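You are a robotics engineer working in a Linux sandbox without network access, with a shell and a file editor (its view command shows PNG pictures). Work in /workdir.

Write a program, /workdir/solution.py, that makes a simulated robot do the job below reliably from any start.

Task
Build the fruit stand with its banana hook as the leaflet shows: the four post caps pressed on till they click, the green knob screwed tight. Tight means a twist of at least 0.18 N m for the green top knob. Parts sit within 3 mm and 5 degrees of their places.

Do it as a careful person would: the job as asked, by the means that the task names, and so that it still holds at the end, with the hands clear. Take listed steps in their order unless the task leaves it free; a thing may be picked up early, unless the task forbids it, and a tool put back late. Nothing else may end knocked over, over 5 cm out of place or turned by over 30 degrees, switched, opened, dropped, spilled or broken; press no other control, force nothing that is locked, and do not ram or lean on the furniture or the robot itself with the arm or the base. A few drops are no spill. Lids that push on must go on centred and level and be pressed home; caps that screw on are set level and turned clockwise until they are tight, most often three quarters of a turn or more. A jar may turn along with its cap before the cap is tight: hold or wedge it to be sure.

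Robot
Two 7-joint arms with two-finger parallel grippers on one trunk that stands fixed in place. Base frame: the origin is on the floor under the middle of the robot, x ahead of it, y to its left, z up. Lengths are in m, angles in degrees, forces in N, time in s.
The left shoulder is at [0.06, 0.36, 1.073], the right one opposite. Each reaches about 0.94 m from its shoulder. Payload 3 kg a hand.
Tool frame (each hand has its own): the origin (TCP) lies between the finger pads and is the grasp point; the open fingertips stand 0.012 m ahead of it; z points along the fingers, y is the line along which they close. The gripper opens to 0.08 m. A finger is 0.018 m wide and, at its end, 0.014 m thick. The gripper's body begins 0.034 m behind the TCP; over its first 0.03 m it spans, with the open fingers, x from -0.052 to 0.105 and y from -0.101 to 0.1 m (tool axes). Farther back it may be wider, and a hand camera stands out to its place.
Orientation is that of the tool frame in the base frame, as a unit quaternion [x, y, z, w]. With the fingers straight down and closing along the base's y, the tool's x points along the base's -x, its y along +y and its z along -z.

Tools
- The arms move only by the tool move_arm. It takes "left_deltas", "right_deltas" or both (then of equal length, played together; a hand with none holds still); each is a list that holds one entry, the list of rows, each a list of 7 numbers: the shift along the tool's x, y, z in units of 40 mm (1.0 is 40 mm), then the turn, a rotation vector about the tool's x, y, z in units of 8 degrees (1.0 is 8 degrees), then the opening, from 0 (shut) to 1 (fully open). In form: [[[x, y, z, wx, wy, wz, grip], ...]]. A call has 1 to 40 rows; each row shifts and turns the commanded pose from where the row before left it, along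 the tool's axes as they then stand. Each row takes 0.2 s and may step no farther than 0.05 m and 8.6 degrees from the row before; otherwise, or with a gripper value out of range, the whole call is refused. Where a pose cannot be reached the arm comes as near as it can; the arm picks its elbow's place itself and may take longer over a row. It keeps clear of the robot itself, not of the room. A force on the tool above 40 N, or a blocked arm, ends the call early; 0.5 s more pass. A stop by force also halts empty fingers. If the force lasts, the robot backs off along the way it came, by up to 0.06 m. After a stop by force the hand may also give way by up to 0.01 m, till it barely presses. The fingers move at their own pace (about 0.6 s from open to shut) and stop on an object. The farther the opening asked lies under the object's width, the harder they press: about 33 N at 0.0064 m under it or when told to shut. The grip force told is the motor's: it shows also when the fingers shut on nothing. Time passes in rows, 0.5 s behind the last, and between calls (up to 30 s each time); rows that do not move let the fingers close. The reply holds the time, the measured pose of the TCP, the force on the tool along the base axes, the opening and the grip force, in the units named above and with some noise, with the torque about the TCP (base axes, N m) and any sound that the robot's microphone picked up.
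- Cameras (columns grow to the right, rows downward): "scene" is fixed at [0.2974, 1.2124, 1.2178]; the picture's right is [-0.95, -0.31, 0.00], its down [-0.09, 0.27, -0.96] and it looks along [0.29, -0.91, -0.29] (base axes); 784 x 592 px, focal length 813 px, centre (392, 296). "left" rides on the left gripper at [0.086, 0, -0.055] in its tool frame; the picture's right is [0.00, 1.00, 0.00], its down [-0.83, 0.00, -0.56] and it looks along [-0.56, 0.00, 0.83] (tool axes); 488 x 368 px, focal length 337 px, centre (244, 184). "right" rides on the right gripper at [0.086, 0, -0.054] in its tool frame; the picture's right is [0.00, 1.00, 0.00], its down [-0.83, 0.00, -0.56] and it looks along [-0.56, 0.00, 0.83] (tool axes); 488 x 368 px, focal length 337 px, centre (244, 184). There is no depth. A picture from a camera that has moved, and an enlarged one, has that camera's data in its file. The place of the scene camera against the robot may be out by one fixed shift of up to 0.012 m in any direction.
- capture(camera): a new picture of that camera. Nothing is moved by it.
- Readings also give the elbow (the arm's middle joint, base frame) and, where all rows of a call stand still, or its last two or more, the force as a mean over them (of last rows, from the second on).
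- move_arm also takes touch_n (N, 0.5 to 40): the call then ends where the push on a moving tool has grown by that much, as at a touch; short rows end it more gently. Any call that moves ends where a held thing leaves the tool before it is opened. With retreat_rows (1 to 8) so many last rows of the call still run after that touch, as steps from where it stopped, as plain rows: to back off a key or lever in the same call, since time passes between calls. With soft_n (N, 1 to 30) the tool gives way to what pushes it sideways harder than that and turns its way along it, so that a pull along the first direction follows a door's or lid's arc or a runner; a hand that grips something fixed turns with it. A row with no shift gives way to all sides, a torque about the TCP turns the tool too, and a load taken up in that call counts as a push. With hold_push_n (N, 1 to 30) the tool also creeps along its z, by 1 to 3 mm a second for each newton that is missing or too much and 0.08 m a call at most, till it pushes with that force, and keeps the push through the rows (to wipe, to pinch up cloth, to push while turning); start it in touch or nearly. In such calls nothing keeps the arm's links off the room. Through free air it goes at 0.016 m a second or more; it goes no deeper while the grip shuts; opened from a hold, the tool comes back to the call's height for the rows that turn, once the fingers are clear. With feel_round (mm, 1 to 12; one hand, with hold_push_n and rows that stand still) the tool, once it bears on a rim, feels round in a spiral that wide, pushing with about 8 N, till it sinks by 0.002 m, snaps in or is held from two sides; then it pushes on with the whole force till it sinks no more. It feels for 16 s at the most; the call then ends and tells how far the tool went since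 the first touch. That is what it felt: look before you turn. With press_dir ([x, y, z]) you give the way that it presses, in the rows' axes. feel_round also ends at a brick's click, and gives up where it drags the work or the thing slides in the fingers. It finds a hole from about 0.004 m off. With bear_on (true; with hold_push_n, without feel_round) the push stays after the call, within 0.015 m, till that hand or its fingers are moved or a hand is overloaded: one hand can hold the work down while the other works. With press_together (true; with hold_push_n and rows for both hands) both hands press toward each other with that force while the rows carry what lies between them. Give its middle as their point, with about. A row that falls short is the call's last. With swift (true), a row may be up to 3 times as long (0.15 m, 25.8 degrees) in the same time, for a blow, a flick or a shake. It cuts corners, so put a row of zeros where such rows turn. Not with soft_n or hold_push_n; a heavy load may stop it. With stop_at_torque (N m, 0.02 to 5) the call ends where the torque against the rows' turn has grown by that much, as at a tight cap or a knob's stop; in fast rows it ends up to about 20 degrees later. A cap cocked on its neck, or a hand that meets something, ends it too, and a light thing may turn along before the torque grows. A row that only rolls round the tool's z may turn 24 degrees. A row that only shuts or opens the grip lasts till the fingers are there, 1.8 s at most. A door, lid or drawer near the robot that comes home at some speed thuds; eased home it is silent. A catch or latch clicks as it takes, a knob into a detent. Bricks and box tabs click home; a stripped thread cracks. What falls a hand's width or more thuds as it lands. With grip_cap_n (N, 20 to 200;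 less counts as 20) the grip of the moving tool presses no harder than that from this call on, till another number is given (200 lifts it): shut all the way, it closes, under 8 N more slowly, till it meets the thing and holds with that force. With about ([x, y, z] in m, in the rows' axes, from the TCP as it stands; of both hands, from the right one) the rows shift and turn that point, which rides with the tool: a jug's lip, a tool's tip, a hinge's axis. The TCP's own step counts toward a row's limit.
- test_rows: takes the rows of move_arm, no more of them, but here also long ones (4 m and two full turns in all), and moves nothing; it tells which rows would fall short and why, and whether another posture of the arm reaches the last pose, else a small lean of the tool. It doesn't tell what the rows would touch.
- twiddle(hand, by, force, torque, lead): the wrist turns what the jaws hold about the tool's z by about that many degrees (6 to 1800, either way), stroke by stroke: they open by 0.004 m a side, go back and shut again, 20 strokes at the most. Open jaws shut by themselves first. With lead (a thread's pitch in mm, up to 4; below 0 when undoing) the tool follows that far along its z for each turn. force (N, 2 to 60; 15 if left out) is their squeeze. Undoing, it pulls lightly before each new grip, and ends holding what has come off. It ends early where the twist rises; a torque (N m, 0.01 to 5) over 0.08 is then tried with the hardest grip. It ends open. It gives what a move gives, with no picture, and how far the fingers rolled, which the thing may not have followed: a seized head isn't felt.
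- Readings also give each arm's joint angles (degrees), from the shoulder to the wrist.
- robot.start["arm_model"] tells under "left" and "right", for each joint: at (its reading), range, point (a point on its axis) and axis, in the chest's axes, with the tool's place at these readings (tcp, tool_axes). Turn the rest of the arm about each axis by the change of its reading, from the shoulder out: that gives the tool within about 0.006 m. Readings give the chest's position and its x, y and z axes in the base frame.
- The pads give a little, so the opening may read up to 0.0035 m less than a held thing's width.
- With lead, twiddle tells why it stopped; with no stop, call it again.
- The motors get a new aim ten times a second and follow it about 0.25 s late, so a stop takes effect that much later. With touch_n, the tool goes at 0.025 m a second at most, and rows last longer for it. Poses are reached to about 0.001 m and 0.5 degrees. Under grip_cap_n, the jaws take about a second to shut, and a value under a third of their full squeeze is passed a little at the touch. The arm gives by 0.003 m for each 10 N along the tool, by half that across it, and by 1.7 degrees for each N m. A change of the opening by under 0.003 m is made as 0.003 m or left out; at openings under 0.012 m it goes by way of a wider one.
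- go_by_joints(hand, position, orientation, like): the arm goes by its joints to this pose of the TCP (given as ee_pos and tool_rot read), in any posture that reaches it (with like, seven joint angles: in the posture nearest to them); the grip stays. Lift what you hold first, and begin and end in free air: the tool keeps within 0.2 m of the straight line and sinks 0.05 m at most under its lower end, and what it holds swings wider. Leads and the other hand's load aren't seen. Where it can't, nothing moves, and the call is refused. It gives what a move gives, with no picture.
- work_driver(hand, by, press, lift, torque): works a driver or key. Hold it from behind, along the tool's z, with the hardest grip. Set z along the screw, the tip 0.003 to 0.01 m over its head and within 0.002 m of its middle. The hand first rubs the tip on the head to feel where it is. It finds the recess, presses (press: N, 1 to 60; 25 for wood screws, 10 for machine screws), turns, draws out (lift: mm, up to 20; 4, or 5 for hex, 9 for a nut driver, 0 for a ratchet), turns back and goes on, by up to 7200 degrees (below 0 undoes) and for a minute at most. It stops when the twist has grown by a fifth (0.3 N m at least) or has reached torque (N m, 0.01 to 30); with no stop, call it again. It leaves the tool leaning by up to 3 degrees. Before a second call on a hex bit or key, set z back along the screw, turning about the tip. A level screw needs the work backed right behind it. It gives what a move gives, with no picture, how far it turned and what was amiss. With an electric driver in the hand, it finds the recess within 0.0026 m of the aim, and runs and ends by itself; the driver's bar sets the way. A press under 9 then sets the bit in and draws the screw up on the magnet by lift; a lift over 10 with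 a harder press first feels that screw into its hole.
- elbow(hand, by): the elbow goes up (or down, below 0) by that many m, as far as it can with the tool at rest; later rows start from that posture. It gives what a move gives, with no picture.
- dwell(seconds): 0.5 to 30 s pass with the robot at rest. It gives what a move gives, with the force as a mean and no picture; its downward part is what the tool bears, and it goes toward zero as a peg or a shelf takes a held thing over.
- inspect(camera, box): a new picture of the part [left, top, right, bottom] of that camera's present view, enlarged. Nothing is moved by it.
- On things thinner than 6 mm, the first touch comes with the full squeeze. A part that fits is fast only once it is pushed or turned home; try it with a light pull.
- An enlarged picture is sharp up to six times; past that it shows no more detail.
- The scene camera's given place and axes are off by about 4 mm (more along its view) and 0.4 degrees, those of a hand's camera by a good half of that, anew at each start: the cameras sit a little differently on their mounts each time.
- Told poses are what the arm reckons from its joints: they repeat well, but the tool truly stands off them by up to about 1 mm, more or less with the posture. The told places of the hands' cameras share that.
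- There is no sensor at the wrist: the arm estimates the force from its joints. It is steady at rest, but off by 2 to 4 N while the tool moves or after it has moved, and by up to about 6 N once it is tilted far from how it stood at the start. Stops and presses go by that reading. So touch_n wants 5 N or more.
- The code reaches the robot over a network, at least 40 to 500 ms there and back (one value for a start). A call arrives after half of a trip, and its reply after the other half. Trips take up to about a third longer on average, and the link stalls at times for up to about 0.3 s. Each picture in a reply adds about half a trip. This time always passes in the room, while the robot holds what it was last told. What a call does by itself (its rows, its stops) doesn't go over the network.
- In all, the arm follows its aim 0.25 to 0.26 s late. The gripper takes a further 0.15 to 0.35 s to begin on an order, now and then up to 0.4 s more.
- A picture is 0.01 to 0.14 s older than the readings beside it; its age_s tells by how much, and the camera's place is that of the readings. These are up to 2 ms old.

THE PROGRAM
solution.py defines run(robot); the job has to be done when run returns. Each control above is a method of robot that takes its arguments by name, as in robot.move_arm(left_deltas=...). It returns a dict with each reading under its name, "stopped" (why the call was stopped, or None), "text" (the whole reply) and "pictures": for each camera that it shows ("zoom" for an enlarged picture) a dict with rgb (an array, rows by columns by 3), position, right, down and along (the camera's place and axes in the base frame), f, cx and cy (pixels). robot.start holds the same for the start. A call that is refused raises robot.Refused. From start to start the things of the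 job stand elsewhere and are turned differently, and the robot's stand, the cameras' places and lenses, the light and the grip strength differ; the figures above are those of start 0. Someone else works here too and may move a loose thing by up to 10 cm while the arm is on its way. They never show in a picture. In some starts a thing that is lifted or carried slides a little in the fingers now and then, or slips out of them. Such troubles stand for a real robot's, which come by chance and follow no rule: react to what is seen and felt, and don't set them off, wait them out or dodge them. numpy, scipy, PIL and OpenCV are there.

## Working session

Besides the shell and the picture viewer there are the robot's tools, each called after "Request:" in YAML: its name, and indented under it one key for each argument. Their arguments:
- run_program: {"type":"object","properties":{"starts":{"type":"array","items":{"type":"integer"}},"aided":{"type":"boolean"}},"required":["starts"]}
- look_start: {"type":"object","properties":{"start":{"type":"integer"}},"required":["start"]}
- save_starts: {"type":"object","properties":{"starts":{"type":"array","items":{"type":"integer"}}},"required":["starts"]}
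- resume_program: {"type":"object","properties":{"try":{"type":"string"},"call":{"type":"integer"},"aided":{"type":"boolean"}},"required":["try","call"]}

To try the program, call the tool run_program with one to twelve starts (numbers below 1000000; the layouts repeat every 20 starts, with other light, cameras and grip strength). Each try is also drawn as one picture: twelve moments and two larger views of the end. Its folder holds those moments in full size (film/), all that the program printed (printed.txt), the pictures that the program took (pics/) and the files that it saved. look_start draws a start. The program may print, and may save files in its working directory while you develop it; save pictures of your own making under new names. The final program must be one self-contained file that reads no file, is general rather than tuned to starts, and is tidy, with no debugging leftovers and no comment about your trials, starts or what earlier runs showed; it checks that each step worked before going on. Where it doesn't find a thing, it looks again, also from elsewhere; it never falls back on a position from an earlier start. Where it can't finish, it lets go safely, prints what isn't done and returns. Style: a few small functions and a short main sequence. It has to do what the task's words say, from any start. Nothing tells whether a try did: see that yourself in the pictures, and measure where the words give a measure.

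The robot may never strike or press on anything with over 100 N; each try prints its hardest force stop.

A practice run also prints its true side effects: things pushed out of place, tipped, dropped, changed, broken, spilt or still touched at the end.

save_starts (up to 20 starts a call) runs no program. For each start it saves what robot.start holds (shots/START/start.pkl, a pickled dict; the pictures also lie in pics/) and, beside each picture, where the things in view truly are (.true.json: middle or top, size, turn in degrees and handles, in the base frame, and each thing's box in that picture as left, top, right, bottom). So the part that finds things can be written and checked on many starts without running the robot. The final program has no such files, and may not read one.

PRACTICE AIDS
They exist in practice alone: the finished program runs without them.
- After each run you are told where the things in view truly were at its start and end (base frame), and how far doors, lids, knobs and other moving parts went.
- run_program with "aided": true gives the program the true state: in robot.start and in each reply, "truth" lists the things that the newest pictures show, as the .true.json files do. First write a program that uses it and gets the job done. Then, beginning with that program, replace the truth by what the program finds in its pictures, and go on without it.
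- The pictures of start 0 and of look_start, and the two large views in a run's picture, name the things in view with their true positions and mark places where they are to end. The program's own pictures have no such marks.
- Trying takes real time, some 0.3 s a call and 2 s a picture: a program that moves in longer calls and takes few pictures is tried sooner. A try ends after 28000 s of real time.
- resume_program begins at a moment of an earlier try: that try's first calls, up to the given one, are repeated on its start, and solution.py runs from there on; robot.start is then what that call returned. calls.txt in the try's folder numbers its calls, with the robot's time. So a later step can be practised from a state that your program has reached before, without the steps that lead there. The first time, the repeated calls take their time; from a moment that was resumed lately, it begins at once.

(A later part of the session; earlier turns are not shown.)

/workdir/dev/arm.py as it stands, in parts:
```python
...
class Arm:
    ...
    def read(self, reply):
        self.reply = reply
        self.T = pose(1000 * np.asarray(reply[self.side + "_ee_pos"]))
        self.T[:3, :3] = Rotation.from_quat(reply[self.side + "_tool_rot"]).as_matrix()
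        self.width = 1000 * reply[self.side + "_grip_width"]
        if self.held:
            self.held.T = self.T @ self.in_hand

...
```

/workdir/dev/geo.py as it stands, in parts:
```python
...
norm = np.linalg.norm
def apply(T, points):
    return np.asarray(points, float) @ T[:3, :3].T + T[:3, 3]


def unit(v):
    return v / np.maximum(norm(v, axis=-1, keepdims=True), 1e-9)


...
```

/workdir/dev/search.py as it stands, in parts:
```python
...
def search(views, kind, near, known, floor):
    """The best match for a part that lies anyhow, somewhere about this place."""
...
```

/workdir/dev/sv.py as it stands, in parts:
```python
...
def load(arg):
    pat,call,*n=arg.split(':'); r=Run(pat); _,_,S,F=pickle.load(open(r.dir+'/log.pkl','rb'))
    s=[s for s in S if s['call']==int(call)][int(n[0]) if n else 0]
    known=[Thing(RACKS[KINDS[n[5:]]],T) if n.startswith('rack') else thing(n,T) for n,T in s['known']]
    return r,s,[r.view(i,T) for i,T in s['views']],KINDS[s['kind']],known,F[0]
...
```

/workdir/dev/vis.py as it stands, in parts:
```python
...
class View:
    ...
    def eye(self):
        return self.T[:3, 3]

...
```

```bash
cd /workdir/dev; cat > /tmp/x.py <<'EOF'
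import pickle,numpy as np
np.set_printoptions(precision=3,suppress=True,linewidth=200)
s,_=pickle.load(open('../runs/025_start109/state.pkl','rb'))
m=s['arm_model']['right']
for k,v in m.items(): print(k,v)
EOF
python3 - < /tmp/x.py; cat fake.py
```

```text
at [14.77, 0.63, 4.35, 125.19, -0.07, 54.23, 19.18]
range [[-164.0, 164.0], [-99.0, 99.0], [-164.0, 164.0], [6.0, 174.0], [-164.0, 164.0], [-33.0, 179.0], [-209.0, 119.0]]
point [[0.06, -0.36, 0.0], [0.06, -0.36, 0.0], [0.0634, -0.3591, 0.316], [0.1413, -0.3321, 0.3151], [0.4811, -0.2142, 0.1573], [0.4811, -0.2142, 0.1573], [0.5641, -0.1853, 0.0502]]
axis [[0.0, 0.0, 1.0], [-0.2549, 0.967, 0.0], [0.0106, 0.0028, 0.9999], [-0.3276, 0.9448, 0.0008], [0.766, 0.2661, -0.5852], [-0.3282, 0.9446, -0.0001], [-0.0007, -0.0004, -1.0]]
slides [False, False, False, False, False, False, False]
tcp [0.5641, -0.1854, -0.0498]
tool_axes [[-1.0, 0.0004, 0.0007], [0.0004, 1.0, -0.0004], [-0.0007, -0.0004, -1.0]]
"""kinematic stand-in for the robot: checks plans, routes and reach on the saved layouts"""
import sys
from lib import *
import lib
NAMES={'bamboo base with posts':BASE,'long dark board':LONG_BOARD,'floor slat':SLAT,'end board with hand slot':END_BOARD,'notched bearer':BEARER,'mast':MAST,'banana hook arm':HOOK_ARM,'green top knob':KNOB}
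def layout(n):
    th={}
    for c in('scene','left','right'):
        for t in json.load(open(f'/workdir/shots/{n}/pics/000_{c}.true.json'))['things']: th[(t['name'],tuple(t['centre']))]=t
    out=[]
    for t in th.values():
        k=NAMES.get(t['name'])
        if not k: continue
        c=np.array(t['centre'])*1000; z=t['foot_top_z'][0]*1000
        yaw=t['yaw']+(0 if k in(LONG_BOARD,SLAT,END_BOARD) else 90); yaw=(yaw+90)%180-90
        T=pose((c[0],c[1],z),yaw)@pose({BASE:(-22.8,0,0),HOOK_ARM:(61,0,0)}.get(k,(0,0,0)),180*(k is HOOK_ARM))
        out.append(Thing(k.shape,T,k))
    h=[t for t in out if t.kind is HOOK_ARM]
    if h:
        for x in(-73,-8):
            for y in(-70,-135): out.append(Thing(CAP.shape,pose(apply(h[0].T,(-x,-y,0))),CAP))
    return out
class Fake:
    Refused=KeyError
    def __init__(s,n):
        s.start=pickle.load(open(f'/workdir/shots/{n}/start.pkl','rb')); s.r=dict(s.start); s.r['stopped']=None; s.r['text']=''; s.calls=0; s.rowsn=0
    def elbow(s,**k): return dict(s.r)
    def move_arm(s,**k):
        s.calls+=1
        for arm in s.bench.arms:
            rows=k.get(arm.side+'_deltas')
            if rows:
                T=arm.T; bad=0; low=99
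                for r in rows[0]:
                    assert norm(r[:3])*40<50 and norm(r[3:6])*8<8.6,r
                    T=T@pose(np.array(r[:3])*40,turn=np.array(r[3:6])*8); s.rowsn+=1
                    bad+=not arm.reaches(T)
                if bad: print('   UNREACHED rows',bad,arm.side,T[:3,3])
                s.r[arm.side+'_ee_pos']=T[:3,3]/1000; s.r[arm.side+'_tool_rot']=Rotation.from_matrix(T[:3,:3]).as_quat()
                s.r[arm.side+'_grip_width']=r[6]*.08 or s.w/1000
        return dict(s.r)
FLOOR=np.where(GRID[...,0]>TABLE_EDGE,np.where(abs(GRID[...,1])>190,MAT,TABLE),0).astype(np.float32)
def go(n,verbose):
    G=vars(lib); exec(compile(open('/workdir/dev/main.py').read(),'main.py','exec'),G)
    f=Fake(n); L=layout(n); f.w=26
    def dbg(*a):
        if a[0]=='plan': f.w=KINDS[a[1]].width
        if a[0]=='plan' and (verbose or a[-1]>35): print(*a)
        if a[0]=='route' and a[5]<22: print('  ',*a)
    def survey(b):
        b.floor=FLOOR; b.racks=[Thing(RACKS[t.kind],t.T) for t in L if t.kind in RACKS]
        f.bench=b; b.stand=[t for t in L if t.kind is BASE]; b.loose=[t for t in L if t.kind is not BASE]
        if any(map(b.missing,PARTS)): raise Setback('layout incomplete')
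        b.home=b.base.T
        for a in b.arms: b.stand_by(a)
    G.update(dbg=dbg,survey=survey,look_over=lambda b,a,p:p.T,measure=lambda *a,**k:1,sits=lambda p,s:True,see_stand=lambda *a:None,print=lambda *a:sys.stdout.write(a[0]+"\n") if 'built' not in a[0][-8:] else 0)
    if '_tp' not in G: G['_tp']=G['take_posts']
    def tp(b,arms): f.w=32 if b.built(CAP) else 26; G['_tp'](b,arms)
    G.update(take_posts=tp,press_on=set_in,screw_on=set_in)
    t=time.time()
    try: G['run'](f)
    except Setback as e: print('SETBACK',e)
    print(n,'calls',f.calls,'rows',f.rowsn,'cpu',round(time.time()-t))
for n in sys.argv[2:]: go(int(n),int(sys.argv[1]))
```

```bash
cd /workdir/dev; cat > /tmp/x.py <<'EOF'
import pickle,numpy as np,re,ast,glob
from scipy.spatial.transform import Rotation as Ro
np.set_printoptions(precision=2,suppress=True,linewidth=200)
s,_=pickle.load(open('../runs/025_start109/state.pkl','rb'))
m=s['arm_model']['right']
def fk(J):
    T=np.eye(4);P=[];A=[]
    for a,p,ax,j in zip(m['at'],m['point'],m['axis'],J):
        p=np.array(p);ax=np.array(ax)
        P.append((T[:3,:3]@p+T[:3,3])*1000+(0,0,1073));A.append(T[:3,:3]@ax)
        R=Ro.from_rotvec(ax*(j-a),degrees=True).as_matrix();M=np.eye(4);M[:3,:3]=R;M[:3,3]=p-R@p;T=T@M
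    return P,A,(T[:3,:3]@m['tcp']+T[:3,3])*1000+(0,0,1073),T[:3,:3]@np.array(m['tool_axes']).T
for l in open('/tmp/e.txt'):
    if 'stopped' not in l and '547' not in l and '382' not in l and '168' not in l: continue
    J=ast.literal_eval(re.search(r'J (\[.*?\])',l).group(1))
    P,A,t,R=fk(J)
    print(l[:11],'tcp',t.round(),'z',R[:,2],'E',P[3].round(),'W',P[5].round(),'P7',P[6].round(),J[4:],l.split('hand):')[-1][16:40].strip() if 'stopped' in l else '')
EOF
python3 - < /tmp/x.py; grep -l -i wall ../shots/0/pics/*.json; python3 -c "
import json;d=json.load(open('/workdir/shots/0/pics/000_scene.true.json'));print([ (t['name'],t['centre']) for t in d['things'] if t['name'] not in ('long dark board','floor slat','notched bearer')]);print(d.keys())"
```

```text
024t104 168 tcp [ 782. -400. 1066.] z [ 0.   -0.01 -1.  ] E [ 305. -458. 1265.] W [ 696. -418. 1273.] P7 [ 782. -399. 1166.] [-34, 81, -77] 
024t106 190 tcp [662. -53. 971.] z [-0.    0.71 -0.7 ] E [ 328. -507. 1188.] W [ 589. -233. 1083.] P7 [ 663. -124. 1041.] [-30, 36, -148] cked (forearm on somethi
025t108 470 tcp [ 845. -398. 1086.] z [ 0.11  0.64 -0.76] E [ 351. -449. 1191.] W [ 735. -517. 1242.] P7 [ 834. -462. 1163.] [15, 84, -107] cked; the commanded pos
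025t109 347 tcp [ 759. -470.  871.] z [-0.06  0.35 -0.93] E [ 326. -470. 1227.] W [ 686. -521. 1078.] P7 [ 764. -505.  965.] [5, 63, -112] cked; the commanded pos
025t109 382 tcp [ 774. -418.  866.] z [-0.01  0.01 -1.  ] E [ 330. -460. 1228.] W [ 691. -435. 1074.] P7 [ 776. -419.  966.] [-28, 57, -150] 
025t109 386 tcp [ 760. -465.  876.] z [-0.05  0.36 -0.93] E [ 332. -442. 1234.] W [ 689. -511. 1084.] P7 [ 765. -501.  969.] [16, 64, -117] cked (hand on something
025t109 390 tcp [ 758. -475.  898.] z [-0.04  0.37 -0.93] E [ 325. -444. 1244.] W [ 685. -522. 1106.] P7 [ 762. -512.  991.] [16, 66, -117] cked; the commanded pose
025t110 440 tcp [ 754. -335.  893.] z [ 0.   -0.01 -1.  ] E [ 321. -489. 1221.] W [ 676. -374. 1101.] P7 [ 754. -334.  993.] [-49, 64, -132] cked (forearm on somethi
025t110 477 tcp [ 722. -381.  889.] z [ 0.01  0.01 -1.  ] E [ 292. -475. 1272.] W [ 636. -410. 1095.] P7 [ 721. -381.  989.] [-34, 52, -142] cked (forearm on somethi
025t110 513 tcp [ 720. -381.  891.] z [ 0.01 -0.02 -1.  ] E [ 291. -482. 1269.] W [ 636. -408. 1098.] P7 [ 719. -379.  991.] [-38, 54, -140] cked (forearm on somethi
025t110 550 tcp [ 719. -379.  891.] z [ 0.   -0.01 -1.  ] E [ 291. -482. 1269.] W [ 636. -408. 1098.] P7 [ 719. -378.  991.] [-37, 54, -140] cked (forearm on somethi
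025t114 442 tcp [ 609. -479.  852.] z [ 0.61 -0.22 -0.76] E [ 244. -434. 1332.] W [ 518. -497. 1057.] P7 [ 547. -457.  928.] [-147, 9, -33] cked (forearm on someth
025t114 444 tcp [ 610. -477.  860.] z [ 0.62 -0.22 -0.76] E [ 241. -430. 1335.] W [ 518. -497. 1065.] P7 [ 548. -455.  936.] [-146, 8, -34] cked; the commanded pose
025t114 481 tcp [ 708. -478.  858.] z [-0.   -0.01 -1.  ] E [ 288. -480. 1274.] W [ 621. -485. 1066.] P7 [ 709. -477.  958.] [-26, 47, -155] cked (forearm on somethi
025t114 516 tcp [ 704. -475.  862.] z [-0. -0. -1.] E [ 285. -478. 1278.] W [ 618. -483. 1069.] P7 [ 705. -475.  962.] [-25, 47, -137] cked (forearm on someth
025t114 547 tcp [ 710. -477.  866.] z [ 0.01 -0.   -1.  ] E [ 288. -460. 1284.] W [ 619. -479. 1072.] P7 [ 708. -477.  966.] [-19, 45, -69] 
025t114 554 tcp [ 709. -472.  868.] z [ 0.01 -0.   -1.  ] E [ 286. -471. 1282.] W [ 619. -479. 1074.] P7 [ 708. -472.  968.] [-23, 46, -156] cked (forearm on somethi
[('bamboo base with posts', [0.701, 0.02, 0.788]), ('end board with hand slot', [0.876, -0.227, 0.782]), ('end board with hand slot', [0.836, -0.228, 0.782]), ('mast', [0.86, -0.377, 0.873]), ('banana hook arm', [0.714, -0.261, 0.76]), ('green top knob', [0.629, -0.363, 0.761])]
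dict_keys(['time_s', 'things'])
```

View /workdir/start0/pics/000_scene.png

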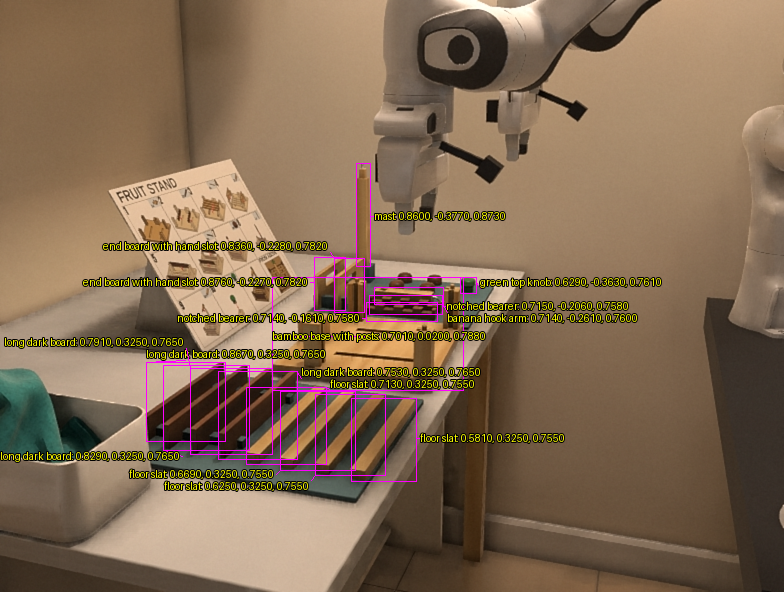

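```bash
cd /workdir/dev; cat > /tmp/y.py <<'EOF'
exec(open('/tmp/x.py').read().split("for l in open('/tmp/e.txt')")[0])
rows=[]
for f in sorted(glob.glob('/workdir/runs/02[345]_*/trace.txt')):
    for l in open(f):
        mm=re.match(r'(\d+) move_arm (left|right) .* J (\[.*?\])(.*)',l)
        if not mm: continue
        m=s['arm_model'][mm.group(2)]; J=ast.literal_eval(mm.group(3))
        P,A,t,R=fk(J); sg=1 if mm.group(2)=='left' else -1
        arm=t-207*R[:,2]-(60,360*sg,1073); al=arm@R[:,2]; w=np.hypot(np.linalg.norm(arm-al*R[:,2])-88,al)
        rows.append((int(f.split('/')[-2][:3]),sg,J[5],J[4],J[6],al/np.linalg.norm(arm)-(w/760)**2,(t-207*R[:,2])[1],P[3][1],*t,*R[:,2]))
a=np.array(rows); n=a[a[:,0]==23]
print('nominal J6 min',np.sort(n[:,2])[[0,5,50,200]],'J5',np.abs(n[:,3]).max(),'J7',n[:,4].min(),n[:,4].max(),'crit max',np.sort(n[:,5])[[-1,-5,-50,-200]],'back y',n[:,6].min(),n[:,6].max(),'E',n[:,7].min())
print(n[np.argsort(n[:,2])[[0,5,20,50]]][:,1:]); print(n[np.argsort(n[:,6])[[0,5,20,50]]][:,1:])
print(a[np.argsort(-a[:,5])[:40:4]][:,1:])
EOF
python3 - < /tmp/y.py
```

```text
nominal J6 min [18.7 19.3 23.9 28.6] J5 64.9 J7 -179.5 40.9 crit max [-0.14 -0.15 -0.22 -0.29] back y -412.3347874702405 445.32377312396716 E -426.8220309740844
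[[   1.     18.7    -2.5   -84.6    -0.14  339.84  357.8   577.97  338.95  761.74    0.     -0.     -1.  ]
 [   1.     19.3    -4.    -86.9    -0.15  358.76  368.81  580.52  358.47  762.61   -0.     -0.     -1.  ]
 [  -1.     23.2    12.6   -68.9    -0.21 -357.06 -327.81  609.32 -357.38  768.31    0.     -0.     -1.  ]
 [   1.     23.9    -3.6   -87.6    -0.23  359.96  369.6   624.56  359.32  762.81   -0.     -0.     -1.  ]]
[[  -1.     51.1     4.9   -69.1    -0.67 -412.33 -361.9   711.78 -411.46  932.65   -0.      0.     -1.  ]
 [  -1.     39.1     6.9   -70.1    -0.48 -411.37 -360.76  715.6  -411.88  807.43   -0.     -0.     -1.  ]
 [  -1.     45.4    10.7   -40.1    -0.58 -408.23 -355.33  781.95 -407.96  762.05   -0.      0.     -1.  ]
 [  -1.     75.1     0.6   -94.     -1.03 -405.78 -373.58  780.54 -406.   1064.2    -0.     -0.     -1.  ]]
[[  -1.      8.9  -147.1   -32.7     0.5  -431.27 -434.    606.8  -475.74  848.57    0.61   -0.21   -0.76]
 [  -1.     -1.    -51.     74.      0.19 -138.16 -246.91  519.66 -138.85  749.05    0.26   -0.     -0.97]
 [  -1.      0.4   -35.1   -66.7     0.13 -106.73 -304.34  624.22  -49.98  896.67    0.43    0.27   -0.86]
 [  -1.      9.7   -40.3  -101.7     0.02 -146.49 -430.41  640.78  -34.89  924.99    0.28    0.54   -0.8 ]
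 [  -1.     15.6   -27.     49.7    -0.04 -139.   -313.84  508.79 -139.08  886.9     0.25   -0.     -0.97]
 [  -1.     33.1    72.6   -29.     -0.06  -94.13 -256.87  570.27   53.68  899.25    0.      0.71   -0.7 ]
 [  -1.     35.2    71.3   -27.2    -0.08 -114.64 -269.57  564.11   32.55  922.29    0.      0.71   -0.7 ]
 [  -1.     30.6    60.9   -26.5    -0.1  -159.63 -325.55  571.96  -13.11  915.26    0.      0.71   -0.71]
 [   1.     25.2    51.6   -21.3    -0.11  148.52  344.23  584.93    2.41  899.78    0.     -0.71   -0.71]
 [   1.     26.5    53.5   -22.7    -0.11  153.28  340.76  583.94    7.4   899.46   -0.     -0.7    -0.71]]
```

```bash
cd /workdir/dev; cat > /tmp/y.py <<'EOF'
exec(open('/tmp/x.py').read().split("for l in open('/tmp/e.txt')")[0])
norm=np.linalg.norm; unit=lambda v:v/norm(v)
print(s['arm_model']['left']['range'])
rows=[]
for f in sorted(glob.glob('/workdir/runs/02[345]_*/trace.txt')):
    for l in open(f):
        mm=re.match(r'(\d+) move_arm (left|right) .* J (\[.*?\])(.*)',l)
        if not mm: continue
        m=s['arm_model'][mm.group(2)]; J=ast.literal_eval(mm.group(3))
        P,A,t,R=fk(J); sg=1 if mm.group(2)=='left' else -1
        arm=t-207*R[:,2]-(60,360*sg,1073); al=arm@R[:,2]; w=np.hypot(norm(arm-al*R[:,2])-88,al)
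        side=unit(np.cross((0,0,1),arm))
        fo=Ro.from_rotvec(side*np.interp(w,(300,600,720),(66,42,18)),degrees=True).apply(unit(arm))@R
        bend=np.degrees(np.arcsin(np.cross(side@R,fo)[2]))
        roll=(np.degrees(np.arctan2(-sg*fo[1],-fo[0]))+45+180)%360-225
        rows.append((w,J[5],bend,J[6],roll,J[4],J[2],sg,*R[:,2]))
a=np.array(rows); v=a[a[:,-1]<-.999]
for lo in range(350,720,50):
    k=v[(v[:,0]>lo)&(v[:,0]<lo+50)]; print(lo,len(k),'J6 err',np.percentile(k[:,2]-k[:,1],(5,50,95)),'J7 err',np.percentile(k[:,4]-k[:,3],(5,50,95)))
k=a[a[:,-1]>-.85]; print(k[::len(k)//25])
EOF
python3 - < /tmp/y.py
```

```text
[[-164.0, 164.0], [-99.0, 99.0], [-164.0, 164.0], [6.0, 174.0], [-164.0, 164.0], [-33.0, 179.0], [-209.0, 119.0]]
350 1 J6 err [1.55 1.55 1.55] J7 err [1.43 1.43 1.43]
400 333 J6 err [-1.98  2.98  4.48] J7 err [-14.93  -2.9    7.82]
450 1434 J6 err [-1.27  1.4   4.15] J7 err [-9.64 -0.34  7.87]
500 955 J6 err [-1.21  2.2   3.6 ] J7 err [-10.49  -3.32  11.49]
550 1885 J6 err [-2.16  0.32  2.49] J7 err [-10.98  -1.33  11.45]
600 1118 J6 err [-2.29  0.85  2.84] J7 err [-10.08   0.25  14.64]
650 1227 J6 err [-0.85  1.37  4.11] J7 err [-10.02  -1.46   5.1 ]
700 382 J6 err [-2.82 -0.47  0.6 ] J7 err [-7.14 -0.78  4.02]
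[[ 494.53   59.8    33.99 -103.   -107.72   49.3     5.3     1.      0.2    -0.65   -0.74]
 [ 493.     59.8    33.86 -103.1  -107.75   49.6     1.8     1.      0.21   -0.64   -0.74]
 [ 494.36   60.2    34.04 -103.8  -108.37   49.6     0.3     1.      0.2    -0.65   -0.74]
 [ 495.2    60.9    34.37 -103.1  -107.48   49.7    -6.2     1.      0.2    -0.65   -0.74]
 [ 491.15   60.8    32.47 -105.2  -110.28   51.4    12.5     1.      0.21   -0.67   -0.71]
 [ 495.29   59.7    34.29 -102.8  -107.63   48.7     9.9     1.      0.2    -0.64   -0.74]
 [ 546.61   35.5    16.72 -199.8  -211.44   51.8    25.5    -1.     -0.01    0.71   -0.7 ]
 [ 545.29   40.5    21.15 -182.6  -193.73   48.3    26.2     1.     -0.     -0.71   -0.71]
 [ 463.02   50.     24.47  -15.4   -21.35   57.5    11.1     1.      0.     -0.71   -0.7 ]
 [ 590.36   61.6    46.13  -27.1   -36.9    24.7    20.9    -1.     -0.36    0.44   -0.83]
 [ 546.24   44.5    18.3  -203.4  -209.05   63.6     2.6     1.      0.     -0.71   -0.71]
 [ 449.54   43.2    17.63  -41.5   -48.85   63.5    14.8     1.     -0.     -0.71   -0.71]
 [ 480.63   26.5    11.87  -22.7   -37.65   53.5    40.6     1.     -0.     -0.7    -0.71]
 [ 460.96   35.5    17.    -22.4   -34.39   54.4    41.      1.     -0.     -0.71   -0.71]
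 [ 555.66   34.     20.15 -190.1  -206.88   37.9    36.5     1.      0.     -0.7    -0.72]
 [ 495.64   60.2    33.2  -103.5  -109.49   48.9    40.8     1.      0.2    -0.67   -0.71]
 [ 593.06   38.3    18.1  -193.5  -203.9    52.     16.4    -1.     -0.01    0.71   -0.71]
 [ 640.8    45.7    42.23  -18.4   -23.28   22.     12.3    -1.      0.45    0.33   -0.83]
 [ 514.44   33.6    11.83  -22.5   -30.15   66.7    12.3    -1.     -0.      0.7    -0.72]
 [ 568.48   38.4    21.   -191.   -203.84   44.1    28.2    -1.      0.      0.71   -0.71]
 [ 492.39   59.9    33.8  -103.7  -108.22   49.9    -2.7     1.      0.2    -0.65   -0.74]
 [ 546.78   64.9    38.72  -32.2   -29.14  -46.9     3.5     1.      0.34    0.55   -0.76]
 [ 601.94   36.5    18.1  -177.5  -190.03   46.9    21.6    -1.      0.      0.71   -0.7 ]
 [ 609.62   58.     40.22  -38.5   -34.2   -38.4    -4.      1.      0.34    0.45   -0.83]
 [ 481.65   35.7     9.98  -29.1   -36.37   72.1    10.8    -1.      0.      0.72   -0.69]
 [ 480.44   45.5    22.65  -10.1   -16.04   57.8     9.5    -1.     -0.      0.71   -0.71]
 [ 493.93   59.5    34.05 -102.6  -107.63   48.7    17.4     1.      0.2    -0.65   -0.74]]
```

```bash
cd /workdir/dev; cp -r /workdir/dev /workdir/dev_025; cat ed.py lib.py; (time python3 fake.py 1 0 1 2 3 4 5 6 7 8 9 10 11 12 13 14 15 16 17 18 19 > /tmp/fake_old.txt) 2>&1 | grep real; grep -v '^plan' /tmp/fake_old.txt | head -40; grep -n "axial\|== ROUND\|!= ROUND" geo.py shapes.py vis.py search.py arm.py cell.py steps.py main.py | cut -c1-150
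```

```text
def sub(f,*pairs):
    s=open(f).read()
    for a,b in pairs:
        assert s.count(a)==1,(f,a,s.count(a))
        s=s.replace(a,b)
    open(f,'w').write(s)
def cut(f,a,b,new):
    """replace from the start of a up to (not including) b; b=None: to the end"""
    s=open(f).read(); assert s.count(a)==1,(f,a,s.count(a)); i=s.index(a); j=len(s) if b is None else s.index(b,i+1)
    open(f,'w').write(s[:i]+new+s[j:])
"""offline helpers: from lib import *"""
import pickle,glob,json,sys,os,time
from PIL import Image
_d=os.path.dirname(os.path.abspath(__file__))
for _f in 'geo shapes vis search arm cell steps'.split():
    if os.path.exists(f'{_d}/{_f}.py'): exec(compile(open(f'{_d}/{_f}.py').read(),f'{_d}/{_f}.py','exec'))
np.set_printoptions(precision=2,suppress=True,linewidth=200)
KINDS={k.name:k for k in (BASE,*PARTS)}
def thing(name,T): return Thing(KINDS[name].shape,T,KINDS[name])
class Run:
    def __init__(s,pat):
        s.dir=sorted(glob.glob(f'/workdir/runs/{pat}*'))[-1]
        s.meta,s.log=pickle.load(open(s.dir+'/log.pkl','rb'))[:2]
        s.files=sorted((f for f in glob.glob(s.dir+'/pics/*.png') if not os.path.basename(f).startswith('000')),key=lambda f:int(os.path.basename(f).split('_')[0]))
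    def view(s,i,T=None):
        m=s.meta[i]; rgb=np.array(Image.open(s.files[i]).convert('RGB'))
        v=View(dict(rgb=rgb,f=m['f'],cx=m['centre'][0]+.5,cy=m['centre'][1]+.5),m['T'] if T is None else T,m['white'],[Thing(hand_shape(round(w)),H) for H,w in m['hands']])
        v.rgb=rgb;v.id=i;return v
    def show(s,k,scale=1.6,before=False):
        L=s.log[k]; th=[thing(n,b if before else T) for n,T,b,r in L['things']]; ot=[thing(n,T) for n,T in L['others'] if n in KINDS]
        return [draw(s.view(i,None if before else T),th,ot,scale) for i,T in L['views']]
def draw(view,things,others=(),scale=2,col=(255,0,255)):
    im=cv2.resize(view.rgb.astype(np.uint8),None,fx=scale,fy=scale,interpolation=cv2.INTER_CUBIC)
    for th in things:
        p,t=view.edges(th,[*things,*others])
        for u in view.project(p): cv2.circle(im,tuple(int(a) for a in np.round(((u+.5)*scale-.5)*16)),18,col if th.kind is BASE else (0,255,255),-1,cv2.LINE_AA,4)
    return im
def sheet(ims,cols,name='/workdir/pics/m.png'):
    h=max(i.shape[0] for i in ims);w=max(i.shape[1] for i in ims)
    M=np.zeros((h*((len(ims)+cols-1)//cols),w*cols,3),np.uint8)
    for k,i in enumerate(ims): M[(k//cols)*h:(k//cols)*h+i.shape[0],(k%cols)*w:(k%cols)*w+i.shape[1]]=i
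    Image.fromarray(M).save(name)
real	3m11.517s
0 calls 378 rows 2278 cpu 10
1 calls 378 rows 2268 cpu 9
2 calls 378 rows 2308 cpu 10
3 calls 378 rows 2298 cpu 10
4 calls 378 rows 2273 cpu 10
5 calls 378 rows 2290 cpu 10
6 calls 378 rows 2280 cpu 9
7 calls 378 rows 2261 cpu 9
8 calls 378 rows 2325 cpu 10
9 calls 378 rows 2319 cpu 10
10 calls 378 rows 2300 cpu 10
11 calls 378 rows 2312 cpu 10
12 calls 378 rows 2283 cpu 9
13 calls 378 rows 2332 cpu 9
14 calls 378 rows 2322 cpu 9
15 calls 378 rows 2296 cpu 9
16 calls 378 rows 2274 cpu 10
17 calls 378 rows 2273 cpu 10
18 calls 378 rows 2312 cpu 10
19 calls 378 rows 2340 cpu 10
shapes.py:50:    def axial(self):
shapes.py:57:        turns = [pose(yaw=spin) @ lean(angle) if self.axial else pose(turn=(angle, 0, 0)) @ pose(yaw=spin)
vis.py:170:    footprint = np.ptp(kind.body, axis=0)[:2] - 4 * (kind.turns == ROUND)
vis.py:176:    for yaw in range(0, 180 if kind.turns != ROUND else 1, 3):
vis.py:213:    spin = 0 if kind.turns == ROUND and abs(T[2, 2]) > 0.99 else 6
search.py:117:        patch = np.round(np.hstack([middles / 20, np.hstack([3 * abs(R[:, 2]), 2 * abs(R[:, 0])]) * (kind.turns != ROUND)]))
search.py:161:    sides = [level(side) @ pose(yaw=yaw) for yaw in ROUND[:6]] if kind.turns == ROUND else [level(side)]
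search.py:167:    if kind.turns == ROUND:
steps.py:121:        if abs(x) <= size[0] / 2 - 7 - 4 * kind.axial and size[1] < 72 and back < size[2] + 2:
steps.py:122:            z = 0 if kind.turns == ROUND else max(size[2] / 2 - 10, 0)
steps.py:124:            cost = np.degrees(np.arccos(np.clip(-hold[2, 2], -1, 1))) if kind.axial else abs(x + 36) / 4 + abs(angle) / 2
steps.py:125:            if not kind.axial or clearance(Thing(hand_shape(round(size[1] + 8)), hold), [part], 4) > 3:
steps.py:140:    return 0 if kind.axial or hold[2, 2] < -0.7 or any(next_holds(kind, hold)) else 80
steps.py:146:    leans = leans or ((0, 25, -25, 45, -45) if part.kind.axial else (0, 15, -15, 30, -30))
steps.py:293:        while not seat.kind.axial and (grasp := plan_hand_over(bench, arm, seat)):
steps.py:295:        if not seat.kind.axial and fit_for_seat(bench, arm, seat, inv(arm.in_hand))[0] < 25:
steps.py:322:            own = freedom([part], (2, 0.1, 2), (0.5 * (part.kind is MAST), 1.5 * (part.kind.turns != ROUND), 0.2), arm.T)
steps.py:338:    for sink, angle in itertools.product((0, 7), (0,) if part.kind.turns == ROUND else (0, 4, -4, 8, -8, 13, -13)):
steps.py:341:            free = freedom([guess], (4, 0.1, 4), (0, 3 * (part.kind.turns != ROUND), 0.2), arm.T)
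```

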